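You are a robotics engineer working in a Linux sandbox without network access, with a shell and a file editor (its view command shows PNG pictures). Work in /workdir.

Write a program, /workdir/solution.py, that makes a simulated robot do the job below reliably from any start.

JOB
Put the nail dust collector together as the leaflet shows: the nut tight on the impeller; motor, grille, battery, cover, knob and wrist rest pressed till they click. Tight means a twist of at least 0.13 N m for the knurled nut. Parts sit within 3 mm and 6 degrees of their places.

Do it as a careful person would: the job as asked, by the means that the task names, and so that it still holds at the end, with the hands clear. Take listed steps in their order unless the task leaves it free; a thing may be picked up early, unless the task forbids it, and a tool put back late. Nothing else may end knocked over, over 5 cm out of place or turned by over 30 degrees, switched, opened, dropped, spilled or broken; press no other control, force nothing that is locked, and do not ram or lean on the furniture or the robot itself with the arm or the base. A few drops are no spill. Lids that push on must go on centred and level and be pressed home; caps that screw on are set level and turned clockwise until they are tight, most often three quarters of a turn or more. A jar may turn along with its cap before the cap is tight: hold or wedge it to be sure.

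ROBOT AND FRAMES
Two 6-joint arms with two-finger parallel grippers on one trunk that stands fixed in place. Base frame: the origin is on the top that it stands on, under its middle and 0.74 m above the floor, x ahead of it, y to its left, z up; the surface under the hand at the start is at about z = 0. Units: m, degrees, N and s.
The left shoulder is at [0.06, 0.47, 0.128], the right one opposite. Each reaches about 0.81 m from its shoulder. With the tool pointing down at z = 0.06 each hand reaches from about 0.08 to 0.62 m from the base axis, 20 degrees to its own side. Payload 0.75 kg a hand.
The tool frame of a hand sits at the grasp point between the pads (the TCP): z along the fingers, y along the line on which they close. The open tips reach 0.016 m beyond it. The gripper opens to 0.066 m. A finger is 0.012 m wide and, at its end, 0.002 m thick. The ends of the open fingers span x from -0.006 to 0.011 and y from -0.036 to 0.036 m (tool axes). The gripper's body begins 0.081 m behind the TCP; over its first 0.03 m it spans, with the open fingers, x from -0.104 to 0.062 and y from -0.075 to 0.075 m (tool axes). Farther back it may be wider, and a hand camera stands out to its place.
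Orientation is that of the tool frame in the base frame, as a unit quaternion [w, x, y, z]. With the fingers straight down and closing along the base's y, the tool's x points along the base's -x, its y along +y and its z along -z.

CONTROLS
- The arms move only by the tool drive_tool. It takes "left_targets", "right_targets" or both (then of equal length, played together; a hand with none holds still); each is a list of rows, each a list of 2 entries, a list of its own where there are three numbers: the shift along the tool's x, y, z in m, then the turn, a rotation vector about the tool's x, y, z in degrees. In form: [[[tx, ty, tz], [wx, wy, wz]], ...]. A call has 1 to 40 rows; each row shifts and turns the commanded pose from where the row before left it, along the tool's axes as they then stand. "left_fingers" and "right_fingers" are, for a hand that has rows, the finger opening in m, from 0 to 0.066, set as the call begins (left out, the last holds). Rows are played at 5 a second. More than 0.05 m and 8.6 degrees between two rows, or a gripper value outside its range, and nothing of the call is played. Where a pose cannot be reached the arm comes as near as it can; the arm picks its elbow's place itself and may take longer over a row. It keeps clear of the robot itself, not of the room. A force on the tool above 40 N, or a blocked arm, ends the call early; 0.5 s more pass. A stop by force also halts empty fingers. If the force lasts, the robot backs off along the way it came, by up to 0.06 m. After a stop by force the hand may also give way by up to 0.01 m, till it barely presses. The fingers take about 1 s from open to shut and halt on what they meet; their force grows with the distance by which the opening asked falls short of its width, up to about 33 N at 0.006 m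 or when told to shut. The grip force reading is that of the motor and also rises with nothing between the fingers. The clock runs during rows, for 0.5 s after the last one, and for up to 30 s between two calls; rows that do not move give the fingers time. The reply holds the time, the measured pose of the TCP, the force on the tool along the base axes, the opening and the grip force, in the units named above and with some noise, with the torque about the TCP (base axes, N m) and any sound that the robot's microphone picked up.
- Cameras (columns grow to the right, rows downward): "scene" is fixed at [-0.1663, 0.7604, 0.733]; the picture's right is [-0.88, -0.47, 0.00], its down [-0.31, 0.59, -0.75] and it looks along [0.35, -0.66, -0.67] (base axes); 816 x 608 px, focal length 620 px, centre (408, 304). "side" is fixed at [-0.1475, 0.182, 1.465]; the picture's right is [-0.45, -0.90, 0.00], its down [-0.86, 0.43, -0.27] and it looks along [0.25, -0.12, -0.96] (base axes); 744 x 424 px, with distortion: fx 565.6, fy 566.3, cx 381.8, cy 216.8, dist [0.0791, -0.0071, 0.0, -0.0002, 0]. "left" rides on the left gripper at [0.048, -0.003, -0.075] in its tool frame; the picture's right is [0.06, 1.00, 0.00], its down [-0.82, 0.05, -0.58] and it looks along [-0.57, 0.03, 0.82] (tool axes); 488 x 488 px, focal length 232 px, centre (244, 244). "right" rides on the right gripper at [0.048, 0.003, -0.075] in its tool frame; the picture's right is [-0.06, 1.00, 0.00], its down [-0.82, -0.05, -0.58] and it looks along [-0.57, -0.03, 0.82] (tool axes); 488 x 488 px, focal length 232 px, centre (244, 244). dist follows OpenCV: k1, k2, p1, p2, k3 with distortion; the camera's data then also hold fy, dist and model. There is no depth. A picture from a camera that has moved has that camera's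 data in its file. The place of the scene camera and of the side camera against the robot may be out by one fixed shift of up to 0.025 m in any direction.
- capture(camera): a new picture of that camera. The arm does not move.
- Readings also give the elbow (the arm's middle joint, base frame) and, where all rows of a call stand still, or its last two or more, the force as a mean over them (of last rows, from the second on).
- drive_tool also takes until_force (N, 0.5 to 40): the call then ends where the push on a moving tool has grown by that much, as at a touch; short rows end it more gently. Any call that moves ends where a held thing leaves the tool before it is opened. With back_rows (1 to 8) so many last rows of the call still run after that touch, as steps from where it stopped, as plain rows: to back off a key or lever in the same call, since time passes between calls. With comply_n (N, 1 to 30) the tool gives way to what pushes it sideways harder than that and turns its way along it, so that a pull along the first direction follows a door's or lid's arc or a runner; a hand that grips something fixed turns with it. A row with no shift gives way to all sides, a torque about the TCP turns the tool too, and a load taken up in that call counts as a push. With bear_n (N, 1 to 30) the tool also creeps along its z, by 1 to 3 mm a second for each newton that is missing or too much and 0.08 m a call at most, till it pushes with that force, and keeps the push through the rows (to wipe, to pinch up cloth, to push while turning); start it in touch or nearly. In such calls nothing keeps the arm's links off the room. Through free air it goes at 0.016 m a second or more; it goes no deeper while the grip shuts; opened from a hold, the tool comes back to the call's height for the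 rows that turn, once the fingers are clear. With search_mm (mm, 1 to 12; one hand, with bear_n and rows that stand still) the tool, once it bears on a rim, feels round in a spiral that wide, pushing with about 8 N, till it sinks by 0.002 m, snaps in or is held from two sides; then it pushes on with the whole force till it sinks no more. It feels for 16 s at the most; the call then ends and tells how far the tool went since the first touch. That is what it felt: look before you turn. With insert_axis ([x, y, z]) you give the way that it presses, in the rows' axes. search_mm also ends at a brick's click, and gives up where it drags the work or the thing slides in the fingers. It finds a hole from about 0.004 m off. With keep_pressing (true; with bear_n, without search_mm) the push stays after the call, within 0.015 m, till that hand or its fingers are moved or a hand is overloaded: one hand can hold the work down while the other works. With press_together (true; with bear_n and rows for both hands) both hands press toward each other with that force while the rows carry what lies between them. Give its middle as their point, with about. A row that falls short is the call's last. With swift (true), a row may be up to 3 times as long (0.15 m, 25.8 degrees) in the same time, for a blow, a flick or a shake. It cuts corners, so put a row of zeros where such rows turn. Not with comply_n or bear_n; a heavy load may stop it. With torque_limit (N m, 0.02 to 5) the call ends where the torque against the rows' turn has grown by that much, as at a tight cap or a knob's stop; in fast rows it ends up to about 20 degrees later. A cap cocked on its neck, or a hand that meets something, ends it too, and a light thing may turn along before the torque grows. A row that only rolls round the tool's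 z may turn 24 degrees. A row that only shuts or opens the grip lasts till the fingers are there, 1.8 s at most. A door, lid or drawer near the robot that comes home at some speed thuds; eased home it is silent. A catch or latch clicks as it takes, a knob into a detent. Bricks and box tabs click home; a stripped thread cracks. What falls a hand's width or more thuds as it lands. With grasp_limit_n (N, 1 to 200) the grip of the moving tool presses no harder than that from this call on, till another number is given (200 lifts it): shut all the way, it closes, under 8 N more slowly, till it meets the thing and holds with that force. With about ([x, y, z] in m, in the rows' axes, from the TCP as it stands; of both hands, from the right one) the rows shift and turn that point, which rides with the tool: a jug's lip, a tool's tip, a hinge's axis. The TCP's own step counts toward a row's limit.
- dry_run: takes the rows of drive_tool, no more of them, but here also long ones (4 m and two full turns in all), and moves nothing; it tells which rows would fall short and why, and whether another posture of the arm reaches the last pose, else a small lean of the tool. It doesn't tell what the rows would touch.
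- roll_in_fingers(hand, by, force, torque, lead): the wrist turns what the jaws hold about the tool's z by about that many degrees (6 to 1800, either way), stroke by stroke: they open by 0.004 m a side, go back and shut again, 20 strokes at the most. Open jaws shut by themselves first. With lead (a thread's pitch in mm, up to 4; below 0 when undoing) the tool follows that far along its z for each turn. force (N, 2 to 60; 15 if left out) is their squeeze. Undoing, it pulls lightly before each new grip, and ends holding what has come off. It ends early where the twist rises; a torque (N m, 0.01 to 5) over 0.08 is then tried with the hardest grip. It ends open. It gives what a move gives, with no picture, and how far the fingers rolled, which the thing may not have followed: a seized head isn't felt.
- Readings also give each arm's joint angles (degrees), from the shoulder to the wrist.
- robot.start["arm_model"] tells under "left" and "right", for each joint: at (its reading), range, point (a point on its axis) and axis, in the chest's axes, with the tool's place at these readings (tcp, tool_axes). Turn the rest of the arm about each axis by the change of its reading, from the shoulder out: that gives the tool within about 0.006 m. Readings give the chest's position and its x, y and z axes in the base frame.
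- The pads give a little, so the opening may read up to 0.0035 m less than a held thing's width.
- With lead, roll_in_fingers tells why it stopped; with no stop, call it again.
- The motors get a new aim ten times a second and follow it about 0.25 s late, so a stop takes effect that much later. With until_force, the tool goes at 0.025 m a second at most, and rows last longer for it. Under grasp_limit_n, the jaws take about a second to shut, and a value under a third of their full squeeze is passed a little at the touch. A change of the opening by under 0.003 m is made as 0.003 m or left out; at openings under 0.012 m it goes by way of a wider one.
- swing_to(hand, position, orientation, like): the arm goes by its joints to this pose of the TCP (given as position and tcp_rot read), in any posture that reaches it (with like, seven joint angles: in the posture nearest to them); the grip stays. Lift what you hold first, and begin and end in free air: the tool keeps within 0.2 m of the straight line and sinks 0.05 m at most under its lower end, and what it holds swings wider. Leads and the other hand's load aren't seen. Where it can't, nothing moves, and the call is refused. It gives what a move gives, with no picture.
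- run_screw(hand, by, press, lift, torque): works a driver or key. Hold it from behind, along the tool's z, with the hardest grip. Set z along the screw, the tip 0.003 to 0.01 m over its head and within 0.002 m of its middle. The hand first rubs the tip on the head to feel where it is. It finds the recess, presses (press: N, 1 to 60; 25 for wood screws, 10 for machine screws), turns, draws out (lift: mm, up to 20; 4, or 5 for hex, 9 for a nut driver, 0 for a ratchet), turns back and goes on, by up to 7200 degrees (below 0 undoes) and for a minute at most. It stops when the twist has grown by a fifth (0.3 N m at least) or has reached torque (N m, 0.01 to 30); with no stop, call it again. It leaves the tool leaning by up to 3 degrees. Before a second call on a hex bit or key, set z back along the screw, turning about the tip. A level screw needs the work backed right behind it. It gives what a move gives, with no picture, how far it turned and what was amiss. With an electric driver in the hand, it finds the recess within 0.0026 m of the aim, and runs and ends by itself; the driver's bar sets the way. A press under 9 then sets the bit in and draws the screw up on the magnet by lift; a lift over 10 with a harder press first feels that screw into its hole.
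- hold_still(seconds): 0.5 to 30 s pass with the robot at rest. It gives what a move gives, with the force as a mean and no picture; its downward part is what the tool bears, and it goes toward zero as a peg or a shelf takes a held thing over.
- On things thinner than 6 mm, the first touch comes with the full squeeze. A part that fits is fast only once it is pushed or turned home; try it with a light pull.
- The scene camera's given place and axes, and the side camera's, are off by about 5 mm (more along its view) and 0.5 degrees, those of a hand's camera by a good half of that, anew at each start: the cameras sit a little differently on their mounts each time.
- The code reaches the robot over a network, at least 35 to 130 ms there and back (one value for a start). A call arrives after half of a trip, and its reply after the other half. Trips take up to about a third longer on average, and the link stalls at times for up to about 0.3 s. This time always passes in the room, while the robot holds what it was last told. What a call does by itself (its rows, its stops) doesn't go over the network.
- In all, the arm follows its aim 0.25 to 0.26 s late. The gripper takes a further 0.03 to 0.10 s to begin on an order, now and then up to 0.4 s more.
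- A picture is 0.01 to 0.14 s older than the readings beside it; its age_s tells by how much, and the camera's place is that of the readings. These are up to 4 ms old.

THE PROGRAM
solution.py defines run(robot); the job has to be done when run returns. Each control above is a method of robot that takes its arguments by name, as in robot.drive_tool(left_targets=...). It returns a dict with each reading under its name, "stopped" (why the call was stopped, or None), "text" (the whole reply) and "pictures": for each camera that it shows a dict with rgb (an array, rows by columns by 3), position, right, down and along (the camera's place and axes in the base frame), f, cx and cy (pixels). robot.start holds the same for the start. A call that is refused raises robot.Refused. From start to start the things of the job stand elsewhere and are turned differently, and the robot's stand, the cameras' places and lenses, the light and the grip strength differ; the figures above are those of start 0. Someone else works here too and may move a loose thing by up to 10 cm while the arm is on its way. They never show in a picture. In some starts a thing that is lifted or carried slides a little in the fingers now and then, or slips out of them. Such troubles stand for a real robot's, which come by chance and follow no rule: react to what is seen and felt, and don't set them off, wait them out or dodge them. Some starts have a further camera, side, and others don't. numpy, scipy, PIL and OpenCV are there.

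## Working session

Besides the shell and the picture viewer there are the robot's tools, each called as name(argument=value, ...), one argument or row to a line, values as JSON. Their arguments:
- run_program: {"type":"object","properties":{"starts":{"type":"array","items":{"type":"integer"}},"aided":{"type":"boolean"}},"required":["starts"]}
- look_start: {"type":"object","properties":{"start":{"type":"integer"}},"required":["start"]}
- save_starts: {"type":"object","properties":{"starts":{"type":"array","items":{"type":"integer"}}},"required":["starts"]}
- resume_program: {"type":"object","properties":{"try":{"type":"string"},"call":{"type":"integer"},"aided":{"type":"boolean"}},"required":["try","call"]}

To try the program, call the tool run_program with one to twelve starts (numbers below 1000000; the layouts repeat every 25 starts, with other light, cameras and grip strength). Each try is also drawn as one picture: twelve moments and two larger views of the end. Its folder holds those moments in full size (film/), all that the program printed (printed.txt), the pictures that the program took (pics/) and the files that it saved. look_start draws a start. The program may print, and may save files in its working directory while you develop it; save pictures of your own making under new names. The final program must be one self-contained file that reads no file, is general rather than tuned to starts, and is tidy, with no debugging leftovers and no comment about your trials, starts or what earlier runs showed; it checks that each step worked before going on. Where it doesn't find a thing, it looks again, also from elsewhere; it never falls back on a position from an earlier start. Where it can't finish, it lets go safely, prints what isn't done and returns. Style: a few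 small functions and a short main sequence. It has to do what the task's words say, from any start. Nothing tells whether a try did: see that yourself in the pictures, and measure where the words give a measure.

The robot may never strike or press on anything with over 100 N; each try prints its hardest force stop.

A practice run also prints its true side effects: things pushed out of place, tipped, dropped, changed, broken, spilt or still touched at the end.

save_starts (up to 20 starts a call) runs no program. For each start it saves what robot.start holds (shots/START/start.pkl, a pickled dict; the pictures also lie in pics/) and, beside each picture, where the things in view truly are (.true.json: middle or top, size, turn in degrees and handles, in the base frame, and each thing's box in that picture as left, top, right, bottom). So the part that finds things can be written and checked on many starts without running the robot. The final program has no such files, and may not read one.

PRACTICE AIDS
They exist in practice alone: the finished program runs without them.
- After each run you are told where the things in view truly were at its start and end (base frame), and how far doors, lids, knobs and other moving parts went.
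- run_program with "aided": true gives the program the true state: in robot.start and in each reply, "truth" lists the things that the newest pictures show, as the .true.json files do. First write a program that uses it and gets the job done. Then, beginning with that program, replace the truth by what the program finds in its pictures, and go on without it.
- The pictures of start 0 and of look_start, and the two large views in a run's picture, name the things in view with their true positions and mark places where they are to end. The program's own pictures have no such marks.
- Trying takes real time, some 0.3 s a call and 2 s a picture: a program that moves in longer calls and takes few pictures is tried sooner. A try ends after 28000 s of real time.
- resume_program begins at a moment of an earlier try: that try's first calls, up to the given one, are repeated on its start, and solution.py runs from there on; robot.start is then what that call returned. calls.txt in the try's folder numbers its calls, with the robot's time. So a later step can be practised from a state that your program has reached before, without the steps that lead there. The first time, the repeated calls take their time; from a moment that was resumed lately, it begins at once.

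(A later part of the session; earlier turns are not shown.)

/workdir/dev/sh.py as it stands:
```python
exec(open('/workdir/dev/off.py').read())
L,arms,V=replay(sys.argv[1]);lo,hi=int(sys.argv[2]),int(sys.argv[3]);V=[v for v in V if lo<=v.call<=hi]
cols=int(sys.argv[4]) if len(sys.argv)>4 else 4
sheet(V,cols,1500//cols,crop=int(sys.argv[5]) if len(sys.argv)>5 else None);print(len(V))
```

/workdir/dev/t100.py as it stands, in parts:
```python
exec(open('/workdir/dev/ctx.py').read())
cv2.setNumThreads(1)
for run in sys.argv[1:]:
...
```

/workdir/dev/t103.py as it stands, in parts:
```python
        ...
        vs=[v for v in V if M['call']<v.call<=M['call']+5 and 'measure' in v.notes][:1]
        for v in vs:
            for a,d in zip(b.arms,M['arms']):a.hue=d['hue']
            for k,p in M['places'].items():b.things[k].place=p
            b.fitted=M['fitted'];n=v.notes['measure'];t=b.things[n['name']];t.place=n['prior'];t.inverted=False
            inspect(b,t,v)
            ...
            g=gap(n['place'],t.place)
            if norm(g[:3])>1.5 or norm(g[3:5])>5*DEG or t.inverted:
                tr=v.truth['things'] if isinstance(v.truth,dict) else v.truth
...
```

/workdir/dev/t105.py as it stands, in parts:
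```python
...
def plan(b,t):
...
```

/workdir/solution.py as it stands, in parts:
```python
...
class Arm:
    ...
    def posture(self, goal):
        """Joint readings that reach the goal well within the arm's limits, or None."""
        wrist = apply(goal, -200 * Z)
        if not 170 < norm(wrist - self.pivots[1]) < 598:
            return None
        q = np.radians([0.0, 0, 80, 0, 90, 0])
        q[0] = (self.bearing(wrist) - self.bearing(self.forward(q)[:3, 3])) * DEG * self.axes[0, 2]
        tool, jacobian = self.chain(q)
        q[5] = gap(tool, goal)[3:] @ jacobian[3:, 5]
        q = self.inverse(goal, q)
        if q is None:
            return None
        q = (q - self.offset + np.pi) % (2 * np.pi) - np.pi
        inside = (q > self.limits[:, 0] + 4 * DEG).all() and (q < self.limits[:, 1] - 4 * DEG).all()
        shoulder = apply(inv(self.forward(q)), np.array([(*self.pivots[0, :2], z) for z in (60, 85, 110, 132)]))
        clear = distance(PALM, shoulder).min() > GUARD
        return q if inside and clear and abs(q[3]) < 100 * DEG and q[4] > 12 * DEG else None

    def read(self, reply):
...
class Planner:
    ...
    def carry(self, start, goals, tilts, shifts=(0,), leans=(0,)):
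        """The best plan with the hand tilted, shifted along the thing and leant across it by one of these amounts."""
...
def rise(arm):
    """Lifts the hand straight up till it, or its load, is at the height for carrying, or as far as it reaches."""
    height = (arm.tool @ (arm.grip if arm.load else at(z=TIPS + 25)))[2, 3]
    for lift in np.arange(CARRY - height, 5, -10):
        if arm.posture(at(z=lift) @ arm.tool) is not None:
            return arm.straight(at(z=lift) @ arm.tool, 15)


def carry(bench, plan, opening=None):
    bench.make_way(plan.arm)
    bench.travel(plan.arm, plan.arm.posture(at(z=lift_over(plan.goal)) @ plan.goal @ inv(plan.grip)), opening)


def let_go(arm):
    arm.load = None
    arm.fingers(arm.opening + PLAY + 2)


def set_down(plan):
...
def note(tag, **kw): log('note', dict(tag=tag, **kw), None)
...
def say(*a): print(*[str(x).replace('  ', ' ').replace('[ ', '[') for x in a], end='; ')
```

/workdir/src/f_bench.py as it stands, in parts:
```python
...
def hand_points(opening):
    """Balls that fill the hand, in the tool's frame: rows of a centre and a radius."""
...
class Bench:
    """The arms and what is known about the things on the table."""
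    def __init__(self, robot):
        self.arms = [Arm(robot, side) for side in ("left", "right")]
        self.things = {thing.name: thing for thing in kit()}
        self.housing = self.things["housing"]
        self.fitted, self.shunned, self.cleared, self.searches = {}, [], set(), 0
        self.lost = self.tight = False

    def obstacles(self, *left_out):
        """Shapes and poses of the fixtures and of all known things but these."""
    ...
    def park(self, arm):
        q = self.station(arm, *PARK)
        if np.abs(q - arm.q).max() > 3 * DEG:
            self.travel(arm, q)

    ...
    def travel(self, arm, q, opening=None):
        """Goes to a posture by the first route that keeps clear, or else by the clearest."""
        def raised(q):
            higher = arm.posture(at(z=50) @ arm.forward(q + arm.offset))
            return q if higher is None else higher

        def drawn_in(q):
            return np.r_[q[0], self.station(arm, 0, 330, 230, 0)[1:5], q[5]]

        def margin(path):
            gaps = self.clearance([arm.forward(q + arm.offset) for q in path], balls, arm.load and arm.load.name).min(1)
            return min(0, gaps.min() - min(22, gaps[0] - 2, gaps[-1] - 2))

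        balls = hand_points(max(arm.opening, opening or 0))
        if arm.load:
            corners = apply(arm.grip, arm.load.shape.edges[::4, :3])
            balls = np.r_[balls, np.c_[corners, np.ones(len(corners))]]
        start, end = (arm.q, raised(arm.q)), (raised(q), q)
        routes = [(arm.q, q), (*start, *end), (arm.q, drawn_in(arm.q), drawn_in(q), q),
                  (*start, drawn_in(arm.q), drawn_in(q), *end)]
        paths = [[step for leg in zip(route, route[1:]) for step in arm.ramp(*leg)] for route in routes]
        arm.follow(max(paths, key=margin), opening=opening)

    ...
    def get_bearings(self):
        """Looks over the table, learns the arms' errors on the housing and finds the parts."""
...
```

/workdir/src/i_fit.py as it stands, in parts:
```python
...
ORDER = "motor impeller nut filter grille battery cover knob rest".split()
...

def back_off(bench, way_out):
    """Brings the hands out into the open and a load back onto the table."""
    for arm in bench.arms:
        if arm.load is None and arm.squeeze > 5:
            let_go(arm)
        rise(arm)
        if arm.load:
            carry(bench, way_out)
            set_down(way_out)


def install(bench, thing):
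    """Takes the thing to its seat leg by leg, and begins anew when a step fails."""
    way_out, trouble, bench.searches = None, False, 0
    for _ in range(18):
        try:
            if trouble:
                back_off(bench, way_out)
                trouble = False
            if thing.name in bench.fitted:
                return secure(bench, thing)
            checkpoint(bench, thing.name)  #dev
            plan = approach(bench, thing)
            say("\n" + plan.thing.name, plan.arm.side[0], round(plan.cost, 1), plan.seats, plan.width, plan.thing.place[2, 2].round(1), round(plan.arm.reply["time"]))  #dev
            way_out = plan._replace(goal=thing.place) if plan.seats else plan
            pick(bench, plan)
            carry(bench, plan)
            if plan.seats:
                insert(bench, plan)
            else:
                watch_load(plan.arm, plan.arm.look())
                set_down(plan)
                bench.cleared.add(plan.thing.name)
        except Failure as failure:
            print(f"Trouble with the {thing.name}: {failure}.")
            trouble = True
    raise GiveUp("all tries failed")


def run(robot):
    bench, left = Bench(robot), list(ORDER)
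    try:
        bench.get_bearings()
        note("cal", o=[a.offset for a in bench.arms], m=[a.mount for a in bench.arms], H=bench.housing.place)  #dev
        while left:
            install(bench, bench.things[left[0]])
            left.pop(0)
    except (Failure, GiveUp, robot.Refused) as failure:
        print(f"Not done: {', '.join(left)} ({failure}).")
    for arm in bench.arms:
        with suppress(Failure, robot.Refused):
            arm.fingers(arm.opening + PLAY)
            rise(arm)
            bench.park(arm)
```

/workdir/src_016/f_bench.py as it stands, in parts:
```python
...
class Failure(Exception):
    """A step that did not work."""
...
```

run_program(
  starts=[0,3,8,14,2,17],
  aided=true,
)

```text
start 0: the program ran to its end; ended at 424 s after 177 calls; force stops 0; side effects: none; picture: runs/033_start0/film.png
truly, at the start (base frame, m): fan impeller middle [0.333, 0.19, 0.006], turned -176.0 degrees; pleated filter middle [0.137, 0.173, 0.013], turned -84.0 degrees; fan motor middle [0.18, -0.3, 0.015], turned -82.0 degrees; knurled nut middle [0.128, -0.285, 0.005], turned -142.0 degrees; intake grille middle [0.265, 0.444, 0.009], turned 43.0 degrees; battery pack middle [0.273, -0.235, 0.021], turned 82.0 degrees; battery cover middle [0.222, -0.394, 0.008], turned -48.0 degrees; fan knob middle [0.059, -0.129, 0.008], turned 172.0 degrees; wrist rest middle [0.368, -0.378, 0.013], turned -95.0 degrees; dust collector housing middle [0.26, -0.05, 0.041], turned -90.0 degrees; dust collector leaflet middle [0.591, -0.064, 0.133], turned -93.0 degrees
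truly, at the end (base frame, m): fan impeller middle [0.333, 0.19, 0.006], turned -176.0 degrees; pleated filter middle [0.137, 0.173, 0.013], turned -84.0 degrees; fan motor middle [0.18, -0.3, 0.015], turned -82.0 degrees; knurled nut middle [0.128, -0.285, 0.005], turned -142.0 degrees; intake grille middle [0.265, 0.444, 0.009], turned 43.0 degrees; battery pack middle [0.258, -0.121, 0.061], turned 90.0 degrees; battery cover middle [0.222, -0.394, 0.008], turned -48.0 degrees; fan knob middle [0.059, -0.129, 0.008], turned 172.0 degrees; wrist rest middle [0.368, -0.378, 0.013], turned -95.0 degrees

battery r 0.4 True 38 call 50 z 1.0; 
DROP 63 [265. -250.  50.]; 
SEARCH; 
battery r 0.2 True 38 call 98 z 1.0; 
battery r 0.2 True 38 call 100 z 1.0; 
DROP 119 [-0.9 2.4 0.  0.  0.  0. ]; seen [-0.7 4.5 3.1] 3 0.62; Trouble with the battery: it does not sit in its place.

battery r 10.0 False 38 -1.0 320; 
battery r 0.3 True 38 1.0 365; tap [-0.6 -0.3 -5.9]; in [-0.7 0.3 5.1]; p 18;  snap; 
calls 177 time 424 cpu 161 MB 369

start 3: the program ran to its end; ended at 588 s after 240 calls; force stops 0; side effects: none; picture: runs/033_start3/film.png
truly, at the start (base frame, m): fan impeller middle [0.334, 0.3, 0.006], turned -1.0 degrees; pleated filter middle [0.085, 0.206, 0.013], turned -88.0 degrees; fan motor middle [0.141, -0.112, 0.015], turned 22.0 degrees; knurled nut middle [0.464, 0.025, 0.005], turned 128.0 degrees; intake grille middle [0.337, 0.495, 0.009], turned 74.0 degrees; battery pack middle [0.085, -0.034, 0.021], turned -8.0 degrees; battery cover middle [0.317, -0.239, 0.008], turned -41.0 degrees; fan knob middle [0.101, -0.223, 0.008], turned 29.0 degrees; wrist rest middle [0.421, -0.107, 0.013], turned 167.0 degrees; dust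 collector housing middle [0.31, 0.1, 0.041], turned -90.0 degrees; dust collector leaflet middle [0.654, 0.056, 0.133], turned -93.0 degrees
truly, at the end (base frame, m): fan impeller middle [0.334, 0.3, 0.006], turned -1.0 degrees; pleated filter middle [0.085, 0.206, 0.013], turned -88.0 degrees; fan motor middle [0.141, -0.112, 0.015], turned 22.0 degrees; knurled nut middle [0.464, 0.025, 0.005], turned 128.0 degrees; intake grille middle [0.337, 0.495, 0.009], turned 74.0 degrees; battery pack middle [0.308, 0.029, 0.061], turned 90.0 degrees; battery cover middle [0.317, -0.239, 0.008], turned -41.0 degrees; fan knob middle [0.101, -0.223, 0.008], turned 29.0 degrees; wrist rest middle [0.421, -0.107, 0.013], turned 167.0 degrees

battery r 5.9 True 38 call 50 z 1.0; 
DROP 65 [140. -25. 50.]; 
SEARCH; 
battery l 0.3 True 38 call 101 z 1.0; 
battery l 0.3 True 38 call 103 z 1.0; 
DROP 117 [0.1 -2.93 0.  0.  0.  0.06]; seen [-1.6 4.1 2.6] 3 0.55; Trouble with the battery: it does not sit in its place.

battery l 23.5 False 50 -1.0 336; Trouble with the battery: it lies askew in the fingers.

battery r 7.5 False 42 0.0 391; 
battery r 12.3 False 38 -1.0 438; 
battery r 6.8 False 42 0.0 484; 
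battery r 2.4 True 38 1.0 529; tap [0.2 -0. -5.4]; in [1.1 0.1 4.6]; p 18;  snap; 
calls 240 time 588 cpu 194 MB 362

start 8: the program ran to its end; ended at 271 s after 101 calls; force stops 0; side effects: none; picture: runs/033_start8/film.png
truly, at the start (base frame, m): fan impeller middle [0.402, 0.208, 0.006], turned -158.0 degrees; pleated filter middle [0.216, 0.31, 0.013], turned 16.0 degrees; fan motor middle [0.095, -0.093, 0.015], turned 6.0 degrees; knurled nut middle [0.026, -0.121, 0.005], turned 49.0 degrees; intake grille middle [0.427, 0.428, 0.009], turned 19.0 degrees; battery pack middle [0.244, -0.435, 0.021], turned 41.0 degrees; battery cover middle [0.298, -0.212, 0.008], turned -118.0 degrees; fan knob middle [0.159, -0.258, 0.008], turned -8.0 degrees; wrist rest middle [0.431, -0.117, 0.013], turned -102.0 degrees; dust collector housing middle [0.26, 0.0, 0.041], turned -90.0 degrees; dust collector leaflet middle [0.6, -0.012, 0.133], turned -88.0 degrees
truly, at the end (base frame, m): fan impeller middle [0.402, 0.208, 0.006], turned -158.0 degrees; pleated filter middle [0.216, 0.31, 0.013], turned 16.0 degrees; fan motor middle [0.095, -0.093, 0.015], turned 6.0 degrees; knurled nut middle [0.026, -0.121, 0.005], turned 49.0 degrees; intake grille middle [0.427, 0.428, 0.009], turned 19.0 degrees; battery pack middle [0.249, -0.498, 0.021], turned -84.0 degrees; battery cover middle [0.298, -0.212, 0.008], turned -118.0 degrees; fan knob middle [0.159, -0.258, 0.008], turned -8.0 degrees; wrist rest middle [0.431, -0.117, 0.013], turned -102.0 degrees

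battery r 0.6 True 38 call 50 z 1.0; 
DROP 61 [240. -425.  50.]; 
SEARCH; 
battery r 0.3 True 38 call 93 z 1.0; 
battery r 0.3 True 38 call 95 z 1.0; Not done: (it has been moved).

calls 101 time 271 cpu 149 MB 368

start 14: the program ran to its end; ended at 769 s after 291 calls; force stops 0; side effects: none; picture: runs/033_start14/film.png
truly, at the start (base frame, m): fan impeller middle [0.409, 0.337, 0.006], turned 15.0 degrees; pleated filter middle [0.092, 0.223, 0.013], turned 166.0 degrees; fan motor middle [0.085, 0.052, 0.015], turned 161.0 degrees; knurled nut middle [0.23, -0.106, 0.005], turned 149.0 degrees; intake grille middle [0.359, 0.581, 0.009], turned -48.0 degrees; battery pack middle [0.478, 0.131, 0.021], turned 143.0 degrees; battery cover middle [0.296, -0.295, 0.008], turned -139.0 degrees; fan knob middle [0.299, -0.075, 0.008], turned -44.0 degrees; wrist rest middle [0.434, -0.162, 0.013], turned -89.0 degrees; dust collector housing middle [0.31, 0.1, 0.041], turned -90.0 degrees; dust collector leaflet middle [0.643, 0.117, 0.133], turned -92.0 degrees
truly, at the end (base frame, m): fan impeller middle [0.409, 0.337, 0.006], turned 15.0 degrees; pleated filter middle [0.092, 0.223, 0.013], turned 166.0 degrees; fan motor middle [0.085, 0.052, 0.015], turned 161.0 degrees; knurled nut middle [0.23, -0.106, 0.005], turned 149.0 degrees; intake grille middle [0.359, 0.581, 0.009], turned -48.0 degrees; battery pack middle [0.308, 0.029, 0.061], turned -90.0 degrees; battery cover middle [0.296, -0.295, 0.008], turned -139.0 degrees; fan knob middle [0.299, -0.075, 0.008], turned -44.0 degrees; wrist rest middle [0.434, -0.162, 0.013], turned -89.0 degrees

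battery l 1.1 True 38 call 51 z 1.0; 
DROP 63 [290. 275. 50.]; 
SEARCH; 
battery l 0.5 True 38 call 98 z 1.0; 
battery l 0.5 True 38 call 100 z 1.0; 
DROP 116 [-2.84 -3.24 0.  0.  0.  0.02]; seen [-2.7 2.2 0.3] 3 0.48; Trouble with the battery: it does not sit in its place.

SEARCH; 
battery l 0.9 False 38 1.0 472; Trouble with the battery: it slipped out of the fingers.

SEARCH; 
battery l 0.8 False 38 1.0 637; 
battery l 0.3 True 38 1.0 673; tap [-1. -0.2 -4.3]; in [-0.3 0.2 5.6]; p 18; snap ; 
calls 291 time 769 cpu 263 MB 368

start 2: the program ran to its end; ended at 479 s after 203 calls; force stops 0; side effects: none; picture: runs/033_start2/film.png
truly, at the start (base frame, m): fan impeller middle [0.388, 0.235, 0.006], turned -97.0 degrees; pleated filter middle [0.208, 0.275, 0.013], turned 161.0 degrees; fan motor middle [0.406, -0.141, 0.015], turned -76.0 degrees; knurled nut middle [0.271, -0.41, 0.005], turned 12.0 degrees; intake grille middle [0.4, 0.428, 0.009], turned -160.0 degrees; battery pack middle [0.14, -0.171, 0.021], turned 84.0 degrees; battery cover middle [0.231, -0.219, 0.008], turned -165.0 degrees; fan knob middle [0.225, -0.363, 0.008], turned -46.0 degrees; wrist rest middle [0.454, -0.285, 0.013], turned -5.0 degrees; dust collector housing middle [0.26, 0.0, 0.041], turned -90.0 degrees; dust collector leaflet middle [0.6, -0.008, 0.133], turned -91.0 degrees
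truly, at the end (base frame, m): fan impeller middle [0.388, 0.235, 0.006], turned -97.0 degrees; pleated filter middle [0.208, 0.275, 0.013], turned 161.0 degrees; fan motor middle [0.406, -0.141, 0.015], turned -76.0 degrees; knurled nut middle [0.271, -0.41, 0.005], turned 12.0 degrees; intake grille middle [0.4, 0.428, 0.009], turned -160.0 degrees; battery pack middle [0.258, -0.071, 0.061], turned -90.0 degrees; battery cover middle [0.231, -0.219, 0.008], turned -165.0 degrees; fan knob middle [0.225, -0.363, 0.008], turned -46.0 degrees; wrist rest middle [0.391, -0.294, 0.013], turned -60.0 degrees

rest r 18.5 False 38 call 52 z -1.0; Trouble with the rest: it lies askew in the fingers.

rest r 16.4 False 38 call 73 z -1.0; 
rest r 2.0 True 38 call 92 z 1.0; 
battery r 0.8 True 38 call 94 z 1.0; 
DROP 110 [1.05 3.55 0.  0.  0.  0.01]; seen [-1. -2.6 7.6] 2 0.65; p 18; p 27; p 35; poke [0.  2.1 27.2]; seen [-0.3 -3.5 3.7] 2 0.54; Trouble with the battery: it does not sit in its place.

battery r 10.4 False 50 0.0 352; 
battery r 4.4 False 42 -0.0 387; 
battery r 0.3 True 38 1.0 431; tap [-1.2 0.4 -3.9]; in [-0.7 0.3 4.2]; p 18;  snap; 
calls 203 time 479 cpu 128 MB 367

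start 17: the program ran to its end; ended at 310 s after 119 calls; force stops 0; side effects: none; picture: runs/033_start17/film.png
truly, at the start (base frame, m): fan impeller middle [0.418, 0.146, 0.006], turned 8.0 degrees; pleated filter middle [0.196, 0.122, 0.013], turned 111.0 degrees; fan motor middle [0.476, -0.102, 0.015], turned 160.0 degrees; knurled nut middle [0.215, -0.447, 0.005], turned -9.0 degrees; intake grille middle [0.253, 0.295, 0.009], turned 4.0 degrees; battery pack middle [0.56, -0.35, 0.021], turned 1.0 degrees; battery cover middle [0.161, -0.347, 0.008], turned 65.0 degrees; fan knob middle [0.262, -0.465, 0.008], turned 34.0 degrees; wrist rest middle [0.346, -0.31, 0.013], turned -149.0 degrees; dust collector housing middle [0.31, -0.1, 0.041], turned -90.0 degrees; dust collector leaflet middle [0.647, -0.047, 0.133], turned -91.0 degrees
truly, at the end (base frame, m): fan impeller middle [0.418, 0.146, 0.006], turned 8.0 degrees; pleated filter middle [0.196, 0.122, 0.013], turned 111.0 degrees; fan motor middle [0.476, -0.102, 0.015], turned 160.0 degrees; knurled nut middle [0.215, -0.447, 0.005], turned -9.0 degrees; intake grille middle [0.253, 0.295, 0.009], turned 4.0 degrees; battery pack middle [0.503, -0.272, 0.021], turned 2.0 degrees; battery cover middle [0.161, -0.347, 0.008], turned 65.0 degrees; fan knob middle [0.262, -0.465, 0.008], turned 34.0 degrees; wrist rest middle [0.04, -0.216, 0.013], turned -147.0 degrees; dust collector housing middle [0.31, -0.1, 0.041], turned -90.0 degrees

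rest r 26.2 False 38 call 52 z -1.0; 
rest r 14.8 False 38 call 69 z -1.0; 
rest r 15.2 False 38 call 92 z -1.0; Trouble with the rest: it lies askew in the fingers.

rest r 0.4 True 38 call 111 z 1.0; 
battery r 0.6 True 38 call 113 z 1.0; Not done: (it has been moved).

calls 119 time 310 cpu 111 MB 367
```

```bash
cd /workdir && sed -i 's/;t.inverted=False//; s/ or t.inverted:/:/; s/+'"' INV'"'\*bool(t.inverted))/)/' dev/t103.py && sed -i "s/for v in vs:/for v in [v for v in vs if v.notes['measure']['name'] in ('battery','rest')]:/" dev/t103.py && (OMP_NUM_THREADS=1 python dev/t103.py $(cd runs; ls -d 026_* 024_*) > /tmp/a.txt 2>&1 & OMP_NUM_THREADS=1 python dev/t103.py $(cd runs; ls -d 028_* 032_*) > /tmp/b.txt 2>&1; wait; cat /tmp/a.txt /tmp/b.txt | cut -c1-600); OMP_NUM_THREADS=1 python dev/sh.py 033_start14 110 270 8
```

```text
024_start10  1s
024_start12  1s
024_start15  1s
024_start16  1s
024_start17  1s
024_start18  1s
024_start19  1s
024_start20  2s
026_start17  1s
026_start21  1s
026_start22  1s
026_start23 449:rest:m0.05 d62/11 err64>4 1s
026_start24  1s
026_start6  1s
026_start7  1s
026_start8  1s
028_start30  1s
028_start31  0s
028_start33  0s
028_start36  0s
028_start37  1s
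028_start39  0s
028_start40  1s
028_start41  1s
032_start51  1s
032_start53  1s
032_start54  1s
032_start60  1s
032_start64 396:battery:m0.63 d42/180 err17>17 | 718:battery:m0.46 d26/90 err10>4 | 878:battery:m0.01 d41/90 err55>2 | 990:battery:m0.62 d42/180 err20>17 5s
032_start66  1s
032_start70  1s
032_start73  0s
60
```

View /workdir/dev/m.png

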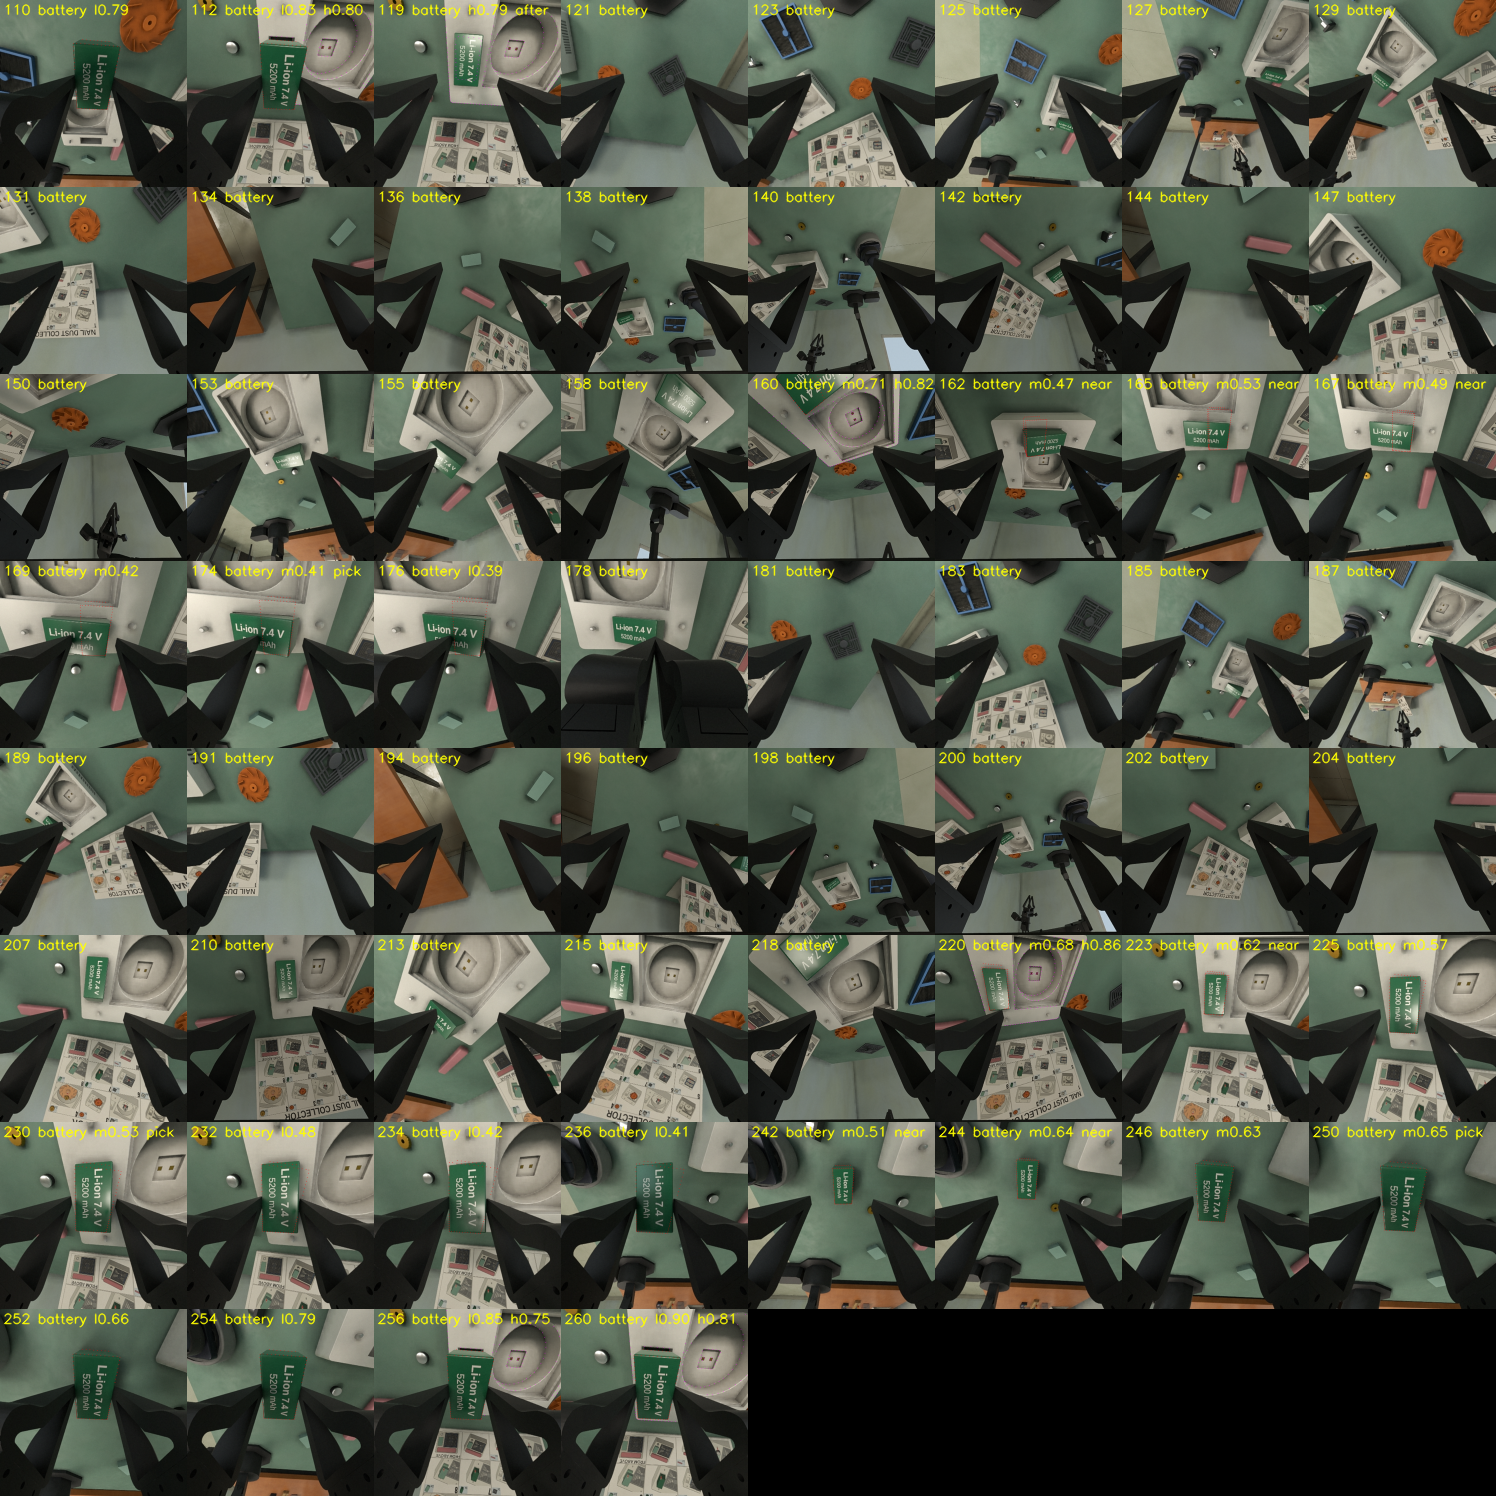

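```bash
cd /workdir && python - <<'EOF'
def sub(f,a,b):
    s=open('src/'+f).read();assert s.count(a)==1,(f,a,s.count(a));open('src/'+f,'w').write(s.replace(a,b))
sub('f_bench.py','''        self.lost = self.tight = False
''','''        self.lost = self.tight = False
        self.way_out = None  # the plan by which a load gets back onto the table
''')
sub('f_bench.py','''        balls = hand_points(max(arm.opening, opening or 0))
''','''        if q is None:
            raise Failure(f"it is out of the {arm.side} arm's reach")
        balls = hand_points(max(arm.opening, opening or 0))
''')
sub('i_fit.py','def back_off(bench, way_out):','def back_off(bench):')
sub('i_fit.py','''            carry(bench, way_out)
            set_down(way_out)
''','''            carry(bench, bench.way_out)
            set_down(bench.way_out)
''')
sub('i_fit.py','''    way_out, trouble, bench.searches = None, False, 0
''','''    trouble, bench.searches = False, 0
''')
sub('i_fit.py','back_off(bench, way_out)','back_off(bench)')
sub('i_fit.py','''            way_out = plan._replace''','''            bench.way_out = plan._replace''')
s=open('src/i_fit.py').read()
a=s.index('def run(robot):')
s=s[:a]+'''def withdraw(bench, robot):
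    """Puts down what a hand still holds, lets go and parks the arms."""
    with suppress(Failure, robot.Refused):
        back_off(bench)
    for arm in bench.arms:
        with suppress(Failure, robot.Refused):
            let_go(arm)
            rise(arm)
            bench.park(arm)


def run(robot):
    bench, left = Bench(robot), list(ORDER)
    try:
        bench.get_bearings()
        note("cal", o=[a.offset for a in bench.arms], m=[a.mount for a in bench.arms], H=bench.housing.place)  #dev
        while left:
            install(bench, bench.things[left[0]])
            left.pop(0)
    except (Failure, GiveUp, robot.Refused) as failure:
        print(f"Not done: {', '.join(left)} ({failure}).")
    withdraw(bench, robot)
'''
open('src/i_fit.py','w').write(s)
EOF
cat > dev/final.sh <<'EOF'
#!/bin/bash
cd /workdir; cat src/[a-i]*.py | grep -v '#dev$' > solution.py
python -c "import ast;ast.parse(open('solution.py').read())"; wc -l solution.py
awk 'length>130{print FILENAME":"NR": "length}' solution.py
grep -n "note(\|say(\|checkpoint\|#dev\|truth\|open(" solution.py
python dev/names.py solution.py
EOF
chmod +x dev/final.sh; dev/final.sh; grep -n "#" solution.py
```

```text
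1678 solution.py
unused local z0 in corners_of
unused local z1 in corners_of
unused local .0 in genexpr
unused local corners in leaflet_shape
unused local .0 in genexpr
unused local inner in filter_shape
unused local bar in filter_shape
unused local .0 in genexpr
unused local .0 in genexpr
unused local hold in motor_on_its_side
unused local width in battery_lies
unused local .0 in genexpr
unused local self in ramp
unused local start in straight
unused local step in dip
unused local step in nudge
unused local self in profile
unused local .0 in genexpr
unused local .0 in genexpr
unused local .0 in genexpr
unused local points in room_among
unused local .0 in genexpr
unused local .0 in genexpr
unused local view in fit_lie
unused local thing in fit_lie
unused local frame in fit_lie
unused local slack in fit_lie
unused local others in fit_lie
unused local .0 in genexpr
unused local floor in locate_in_well
unused local others in locate_in_well
unused local slack in locate_in_well
unused local opening in hand_points
unused local robot in __init__
unused local left_out in obstacles
unused local .0 in genexpr
unused local self in station
unused local agreed in learn_arms
unused local enough in learn_arms
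unused local .0 in genexpr
unused local .0 in genexpr
unused local .0 in genexpr
unused local start in best
unused local grips in best
unused local extra in best
unused local .0 in genexpr
unused local height in carry
unused local spot in move
unused local spot in tip
unused local foot in tip
unused local .0 in genexpr
unused local gazes in look_on_housing
unused local area in look_on_housing
unused local others in look_on_housing
unused local frame in tell_faces
unused local slack in tell_faces
unused local others in tell_faces
unused globals ['run', 'y', 'hole']
unused methods []
long lines []
22:# ---------------------------------------------------------------- geometry
150:# ---------------------------------------------------------------- the kit
225:    levels: tuple  # two heights between which its plan stays the same
226:    period: float  # the turn after which it looks the same, 0 if it is round
227:    poses: tuple = (at(),)  # the poses that it may have then, the usual one first
228:    rightings: tuple = ()  # holds that tip it towards upright: the fingertips' pose, their width, its lean when let go
229:    shifts: tuple = ()  # holds that only take it to another place
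230:    odds: float = 1.0  # less for a way that is rare, 0 for one that only its marks tell from another
231:    marked: bool = False  # whether its marks face upward
239:    colour: tuple  # ranges of red over green, blue over green and brightness, in logs against the table
241:    width: float = 0.0  # between the fingers
242:    grip: float = 0.0  # height of the fingertips over its foot
243:    seat: np.ndarray = None  # its pose in the housing
244:    entry: float = 0.0  # how far over its seat it meets its guide
245:    sunk: float = 0.0  # how far over its seat its foot stays at most when it is lowered into that
247:    round: bool = True  # the fingers may take it from any side
248:    marks: np.ndarray = None  # rows of points across a label or holes that tell its faces apart
249:    place: np.ndarray = None  # its pose as last seen
250:    sure: float = 0.0  # how sure the last search was of that
251:    trace: np.ndarray = None  # the point where it was last known to be
347:# ---------------------------------------------------------------- arms
356:PALM, GUARD = box(23, 56, -200, -40), 124  # the robot keeps this box on its hand so far from the axis of its shoulder
610:# ---------------------------------------------------------------- seeing
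787:# ---------------------------------------------------------------- finding
791:FAINT, SURE = 0.04, 0.1  # a find between these may be something else
939:# ---------------------------------------------------------------- the bench
968:        self.way_out = None  # the plan by which a load gets back onto the table
995:    # ---- moving
1034:    # ---- looking
1124:# ---------------------------------------------------------------- planning
1255:# ---------------------------------------------------------------- handling
1257:SEEN, CLEAR = 0.27, 0.5  # the matches from which a fitted shape is taken for the thing, and for its exact place
1431:# ---------------------------------------------------------------- fitting
1566:        if arm.load is None:  # if it has slipped out here, its seat is the first place to look
```

```bash
cd /workdir && cat dev/t100.py | head -30; env | grep -i "omp\|blas\|thread"; nproc; sed 's/cv2.setNumThreads(1)//' dev/t100.py > /tmp/t100b.py; time python /tmp/t100b.py 032_start51; time OMP_NUM_THREADS=1 python dev/t100.py 032_start51
```

```text
exec(open('/workdir/dev/ctx.py').read())
cv2.setNumThreads(1)
for run in sys.argv[1:]:
    M=pickle.load(open(f'/workdir/runs/{run}/marks.pkl','rb'))[1][0]
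    b,V,T=context(run,0,M['call'])
    H=b.housing.place
    for t in b.things.values():t.place=None
    b.housing.place=H;t0=time.process_time()
    b.take_stock(V)
    print(run,len(V),' '.join(f"{n[:3]} {b.things[n].sure:.2f}/{miss(n,b.things[n].place,T):.0f}" for n in BY_SIZE[1:]),'leaf %.2f'%b.things['leaflet'].sure,'restz %.2f'%b.things['rest'].place[2,2],'%.0fs'%(time.process_time()-t0),flush=True)
2
032_start51 22 fil 0.69/5 imp 0.63/6 gri 0.34/8 res 0.35/3 bat 0.18/4 nut 0.51/6 cov 0.27/3 kno 0.62/2 mot 0.25/3 leaf 0.39 restz 1.00 34s
032_start51 22 fil 0.69/5 imp 0.63/6 gri 0.34/8 res 0.35/3 bat 0.18/4 nut 0.51/6 cov 0.27/3 kno 0.62/2 mot 0.25/3 leaf 0.39 restz 1.00 33s
real	0m33.374s
user	0m34.101s
sys	0m1.309s

real	0m34.129s
user	0m33.113s
sys	0m1.003s
```

```bash
cd /workdir && rm -rf src_034 && cp -r src src_034 && cp solution.py dev/final_034.py && md5sum solution.py
```

```text
2239d86e88b9c6493ac6d11652ecd693  solution.py
```

run_program(
  starts=[200,203,206,209,212,215,218,221],
)

```text
start 200: the program ran to its end; ended at 1045 s after 482 calls; force stops 0; side effects: none; picture: runs/034_start200/film.png
truly, at the start (base frame, m): fan impeller middle [0.333, 0.19, 0.006], turned -176.0 degrees; pleated filter middle [0.137, 0.173, 0.013], turned -84.0 degrees; fan motor middle [0.18, -0.3, 0.015], turned -82.0 degrees; knurled nut middle [0.129, -0.285, 0.005], turned -142.0 degrees; intake grille middle [0.265, 0.444, 0.009], turned 43.0 degrees; battery pack middle [0.273, -0.235, 0.021], turned 82.0 degrees; battery cover middle [0.222, -0.394, 0.008], turned -48.0 degrees; fan knob middle [0.059, -0.129, 0.008], turned 172.0 degrees; wrist rest middle [0.368, -0.378, 0.013], turned -95.0 degrees; dust collector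 housing middle [0.26, -0.05, 0.041], turned -90.0 degrees; dust collector leaflet middle [0.591, -0.064, 0.133], turned -93.0 degrees
truly, at the end (base frame, m): fan impeller middle [0.239, -0.02, 0.03], turned 152.0 degrees; pleated filter middle [0.238, -0.021, 0.061], turned -90.0 degrees; fan motor middle [0.239, -0.021, 0.026], turned 89.0 degrees; knurled nut middle [0.239, -0.021, 0.041], turned -143.0 degrees; intake grille middle [0.239, -0.021, 0.072], turned 0.0 degrees; battery pack middle [0.258, -0.122, 0.061], turned 90.0 degrees; battery cover middle [0.258, -0.122, 0.078], turned -89.0 degrees; fan knob middle [0.191, -0.122, 0.078], turned 142.0 degrees; wrist rest middle [0.33, -0.05, 0.083], turned -90.0 degrees

start 203: the program ran to its end; ended at 1132 s after 490 calls; force stops 0; side effects: none; picture: runs/034_start203/film.png
truly, at the start (base frame, m): fan impeller middle [0.334, 0.299, 0.006], turned -1.0 degrees; pleated filter middle [0.085, 0.206, 0.013], turned -88.0 degrees; fan motor middle [0.141, -0.112, 0.015], turned 22.0 degrees; knurled nut middle [0.464, 0.025, 0.005], turned 128.0 degrees; intake grille middle [0.338, 0.495, 0.009], turned 74.0 degrees; battery pack middle [0.085, -0.034, 0.021], turned -8.0 degrees; battery cover middle [0.317, -0.239, 0.008], turned -41.0 degrees; fan knob middle [0.101, -0.223, 0.008], turned 29.0 degrees; wrist rest middle [0.421, -0.107, 0.013], turned 167.0 degrees; dust collector housing middle [0.31, 0.1, 0.041], turned -90.0 degrees; dust collector leaflet middle [0.654, 0.056, 0.133], turned -93.0 degrees
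truly, at the end (base frame, m): fan impeller middle [0.29, 0.13, 0.03], turned -26.0 degrees; pleated filter middle [0.29, 0.129, 0.061], turned -90.0 degrees; fan motor middle [0.29, 0.13, 0.026], turned -2.0 degrees; knurled nut middle [0.29, 0.13, 0.041], turned 85.0 degrees; intake grille middle [0.29, 0.13, 0.072], turned 0.0 degrees; battery pack middle [0.308, 0.029, 0.061], turned -90.0 degrees; battery cover middle [0.308, 0.029, 0.078], turned -90.0 degrees; fan knob middle [0.241, 0.029, 0.078], turned 30.0 degrees; wrist rest middle [0.381, 0.1, 0.083], turned -90.0 degrees
Trouble with the motor: it has been moved.

start 206: the program ran to its end; ended at 1369 s after 608 calls; force stops 0; side effects: none; picture: runs/034_start206/film.png
truly, at the start (base frame, m): fan impeller middle [0.421, 0.205, 0.006], turned -107.0 degrees; pleated filter middle [0.192, 0.205, 0.013], turned -92.0 degrees; fan motor middle [0.153, -0.117, 0.015], turned -127.0 degrees; knurled nut middle [0.272, -0.385, 0.005], turned 41.0 degrees; intake grille middle [0.284, 0.394, 0.009], turned 85.0 degrees; battery pack middle [0.319, -0.205, 0.021], turned 65.0 degrees; battery cover middle [0.475, -0.049, 0.008], turned 104.0 degrees; fan knob middle [0.067, -0.218, 0.008], turned 142.0 degrees; wrist rest middle [0.443, -0.353, 0.013], turned -109.0 degrees; dust collector housing middle [0.31, 0.0, 0.041], turned -90.0 degrees; dust collector leaflet middle [0.653, 0.043, 0.133], turned -93.0 degrees
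truly, at the end (base frame, m): fan impeller middle [0.288, 0.028, 0.03], turned -174.0 degrees; pleated filter middle [0.287, 0.028, 0.061], turned -89.0 degrees; fan motor middle [0.288, 0.028, 0.026], turned 179.0 degrees; knurled nut middle [0.288, 0.028, 0.041], turned 73.0 degrees; intake grille middle [0.288, 0.028, 0.072], turned 1.0 degrees; battery pack middle [0.308, -0.073, 0.061], turned 91.0 degrees; battery cover middle [0.308, -0.073, 0.078], turned 91.0 degrees; fan knob middle [0.241, -0.074, 0.078], turned 125.0 degrees; wrist rest middle [0.379, 0.0, 0.083], turned 91.0 degrees
Trouble with the motor: it slipped out of the fingers.

start 209: the program ran to its end; ended at 1244 s after 527 calls; force stops 0; side effects: none; picture: runs/034_start209/film.png
truly, at the start (base frame, m): fan impeller middle [0.332, 0.257, 0.006], turned -119.0 degrees; pleated filter middle [0.11, 0.169, 0.013], turned -168.0 degrees; fan motor middle [0.474, -0.092, 0.015], turned -123.0 degrees; knurled nut middle [0.228, -0.159, 0.005], turned -44.0 degrees; intake grille middle [0.285, 0.5, 0.009], turned -148.0 degrees; battery pack middle [0.221, -0.329, 0.021], turned 48.0 degrees; battery cover middle [0.35, -0.172, 0.008], turned -107.0 degrees; fan knob middle [0.015, -0.139, 0.008], turned -116.0 degrees; wrist rest middle [0.391, -0.32, 0.013], turned -99.0 degrees; dust collector housing middle [0.31, 0.0, 0.041], turned -90.0 degrees; dust collector leaflet middle [0.645, 0.095, 0.133], turned -89.0 degrees
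truly, at the end (base frame, m): fan impeller middle [0.289, 0.029, 0.03], turned -51.0 degrees; pleated filter middle [0.289, 0.03, 0.061], turned -90.0 degrees; fan motor middle [0.289, 0.029, 0.026], turned 90.0 degrees; knurled nut middle [0.289, 0.029, 0.041], turned -59.0 degrees; intake grille middle [0.289, 0.029, 0.072], turned -179.0 degrees; battery pack middle [0.308, -0.072, 0.061], turned 90.0 degrees; battery cover middle [0.308, -0.072, 0.078], turned -89.0 degrees; fan knob middle [0.241, -0.072, 0.078], turned 167.0 degrees; wrist rest middle [0.38, 0.0, 0.083], turned -89.0 degrees
Trouble with the motor: it slipped out of the fingers.

start 212: the program ran to its end; ended at 995 s after 439 calls; force stops 0; side effects: none; picture: runs/034_start212/film.png
truly, at the start (base frame, m): fan impeller middle [0.429, 0.233, 0.006], turned -92.0 degrees; pleated filter middle [0.265, 0.263, 0.013], turned 159.0 degrees; fan motor middle [0.495, -0.284, 0.015], turned 162.0 degrees; knurled nut middle [0.21, -0.311, 0.005], turned 161.0 degrees; intake grille middle [0.284, 0.447, 0.009], turned 18.0 degrees; battery pack middle [0.421, -0.212, 0.021], turned 122.0 degrees; battery cover middle [0.409, -0.312, 0.008], turned -147.0 degrees; fan knob middle [0.173, -0.367, 0.008], turned 62.0 degrees; wrist rest middle [0.123, -0.172, 0.013], turned -99.0 degrees; dust collector housing middle [0.31, 0.0, 0.041], turned -90.0 degrees; dust collector leaflet middle [0.62, 0.023, 0.133], turned -91.0 degrees
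truly, at the end (base frame, m): fan impeller middle [0.29, 0.03, 0.03], turned 21.0 degrees; pleated filter middle [0.29, 0.03, 0.061], turned 90.0 degrees; fan motor middle [0.29, 0.03, 0.026], turned 1.0 degrees; knurled nut middle [0.29, 0.03, 0.041], turned 158.0 degrees; intake grille middle [0.29, 0.03, 0.072], turned 0.0 degrees; battery pack middle [0.308, -0.071, 0.061], turned 90.0 degrees; battery cover middle [0.308, -0.071, 0.078], turned -90.0 degrees; fan knob middle [0.241, -0.071, 0.078], turned 76.0 degrees; wrist rest middle [0.381, 0.0, 0.083], turned -90.0 degrees
Trouble with the rest: it has been moved.

start 215: the program ran to its end; ended at 1064 s after 457 calls; force stops 0; side effects: none; picture: runs/034_start215/film.png
truly, at the start (base frame, m): fan impeller middle [0.439, 0.107, 0.006], turned -115.0 degrees; pleated filter middle [0.157, 0.141, 0.013], turned 105.0 degrees; fan motor middle [0.058, -0.169, 0.015], turned 153.0 degrees; knurled nut middle [0.463, -0.112, 0.005], turned -174.0 degrees; intake grille middle [0.459, 0.307, 0.009], turned -170.0 degrees; battery pack middle [0.187, -0.348, 0.021], turned 41.0 degrees; battery cover middle [0.427, -0.323, 0.008], turned -43.0 degrees; fan knob middle [0.338, -0.304, 0.008], turned -1.0 degrees; wrist rest middle [0.257, -0.471, 0.013], turned -20.0 degrees; dust collector housing middle [0.31, -0.1, 0.041], turned -90.0 degrees; dust collector leaflet middle [0.627, -0.142, 0.133], turned -90.0 degrees
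truly, at the end (base frame, m): fan impeller middle [0.288, -0.072, 0.03], turned -145.0 degrees; pleated filter middle [0.288, -0.071, 0.061], turned 91.0 degrees; fan motor middle [0.288, -0.072, 0.026], turned -1.0 degrees; knurled nut middle [0.288, -0.072, 0.041], turned -157.0 degrees; intake grille middle [0.288, -0.072, 0.072], turned -179.0 degrees; battery pack middle [0.308, -0.172, 0.061], turned 91.0 degrees; battery cover middle [0.308, -0.172, 0.078], turned -89.0 degrees; fan knob middle [0.241, -0.173, 0.078], turned 30.0 degrees; wrist rest middle [0.38, -0.1, 0.083], turned 91.0 degrees; dust collector housing middle [0.309, -0.101, 0.041], turned -89.0 degrees
Trouble with the rest: it lies askew in the fingers.

start 218: the program ran to its end; ended at 982 s after 434 calls; force stops 0; side effects: none; picture: runs/034_start218/film.png
truly, at the start (base frame, m): fan impeller middle [0.43, 0.177, 0.006], turned -82.0 degrees; pleated filter middle [0.154, 0.177, 0.013], turned 160.0 degrees; fan motor middle [0.412, -0.127, 0.015], turned -129.0 degrees; knurled nut middle [-0.025, -0.246, 0.005], turned 165.0 degrees; intake grille middle [0.343, 0.36, 0.009], turned -115.0 degrees; battery pack middle [0.191, -0.253, 0.021], turned 174.0 degrees; battery cover middle [0.213, -0.429, 0.008], turned 149.0 degrees; fan knob middle [0.108, -0.116, 0.008], turned -56.0 degrees; wrist rest middle [0.387, -0.295, 0.013], turned -119.0 degrees; dust collector housing middle [0.26, -0.05, 0.041], turned -90.0 degrees; dust collector leaflet middle [0.591, -0.14, 0.133], turned -85.0 degrees
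truly, at the end (base frame, m): fan impeller middle [0.239, -0.021, 0.03], turned -36.0 degrees; pleated filter middle [0.238, -0.021, 0.061], turned 91.0 degrees; fan motor middle [0.239, -0.021, 0.026], turned 1.0 degrees; knurled nut middle [0.239, -0.021, 0.041], turned 100.0 degrees; intake grille middle [0.239, -0.021, 0.072], turned -179.0 degrees; battery pack middle [0.258, -0.122, 0.061], turned 91.0 degrees; battery cover middle [0.258, -0.122, 0.078], turned 91.0 degrees; fan knob middle [0.191, -0.122, 0.078], turned -70.0 degrees; wrist rest middle [0.33, -0.05, 0.083], turned -89.0 degrees
Trouble with the impeller: it has been moved.

start 221: the program ran to its end; ended at 1065 s after 478 calls; force stops 0; side effects: none; picture: runs/034_start221/film.png
truly, at the start (base frame, m): fan impeller middle [0.378, 0.271, 0.006], turned -147.0 degrees; pleated filter middle [0.024, 0.162, 0.013], turned -50.0 degrees; fan motor middle [0.261, -0.11, 0.015], turned 177.0 degrees; knurled nut middle [0.079, -0.304, 0.005], turned 93.0 degrees; intake grille middle [0.292, 0.463, 0.009], turned -122.0 degrees; battery pack middle [0.171, -0.117, 0.021], turned -104.0 degrees; battery cover middle [0.219, -0.225, 0.008], turned 52.0 degrees; fan knob middle [0.091, -0.07, 0.008], turned -56.0 degrees; wrist rest middle [0.384, -0.222, 0.013], turned -93.0 degrees; dust collector housing middle [0.26, 0.05, 0.041], turned -90.0 degrees; dust collector leaflet middle [0.602, 0.012, 0.133], turned -88.0 degrees
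truly, at the end (base frame, m): fan impeller middle [0.24, 0.081, 0.03], turned -177.0 degrees; pleated filter middle [0.24, 0.081, 0.061], turned -90.0 degrees; fan motor middle [0.24, 0.081, 0.026], turned 1.0 degrees; knurled nut middle [0.24, 0.081, 0.041], turned -69.0 degrees; intake grille middle [0.24, 0.081, 0.072], turned 180.0 degrees; battery pack middle [0.258, -0.02, 0.061], turned -90.0 degrees; battery cover middle [0.258, -0.02, 0.078], turned -90.0 degrees; fan knob middle [0.191, -0.02, 0.078], turned -88.0 degrees; wrist rest middle [0.331, 0.051, 0.083], turned -90.0 degrees
```

```bash
cd /workdir && md5sum solution.py dev/final_034.py && ls runs/034_start200 runs/034_start200/film && for r in runs/034_*; do echo "$r: $(cat $r/printed.txt | tr '\n' ' ')"; done; head -5 runs/034_start200/calls.txt | cut -c1-300
```

```text
2239d86e88b9c6493ac6d11652ecd693  solution.py
2239d86e88b9c6493ac6d11652ecd693  dev/final_034.py
runs/034_start200:
calls.txt
film
film.png
pics
printed.txt
solution.py

runs/034_start200/film:
00_0s.png
01_26s.png
02_74s.png
03_106s.png
04_189s.png
05_240s.png
06_338s.png
07_418s.png
08_585s.png
09_725s.png
10_946s.png
11_1045s.png
runs/034_start200: 
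runs/034_start203: Trouble with the motor: it has been moved. 
runs/034_start206: Trouble with the motor: it slipped out of the fingers. 
runs/034_start209: Trouble with the motor: it slipped out of the fingers. 
runs/034_start212: Trouble with the rest: it has been moved. 
runs/034_start215: Trouble with the rest: it lies askew in the fingers. 
runs/034_start218: Trouble with the impeller: it has been moved. 
runs/034_start221: 
1 3.2 s drive_tool
2 8.3 s drive_tool
3 8.3 s capture
4 11.3 s drive_tool
5 11.4 s capture
```

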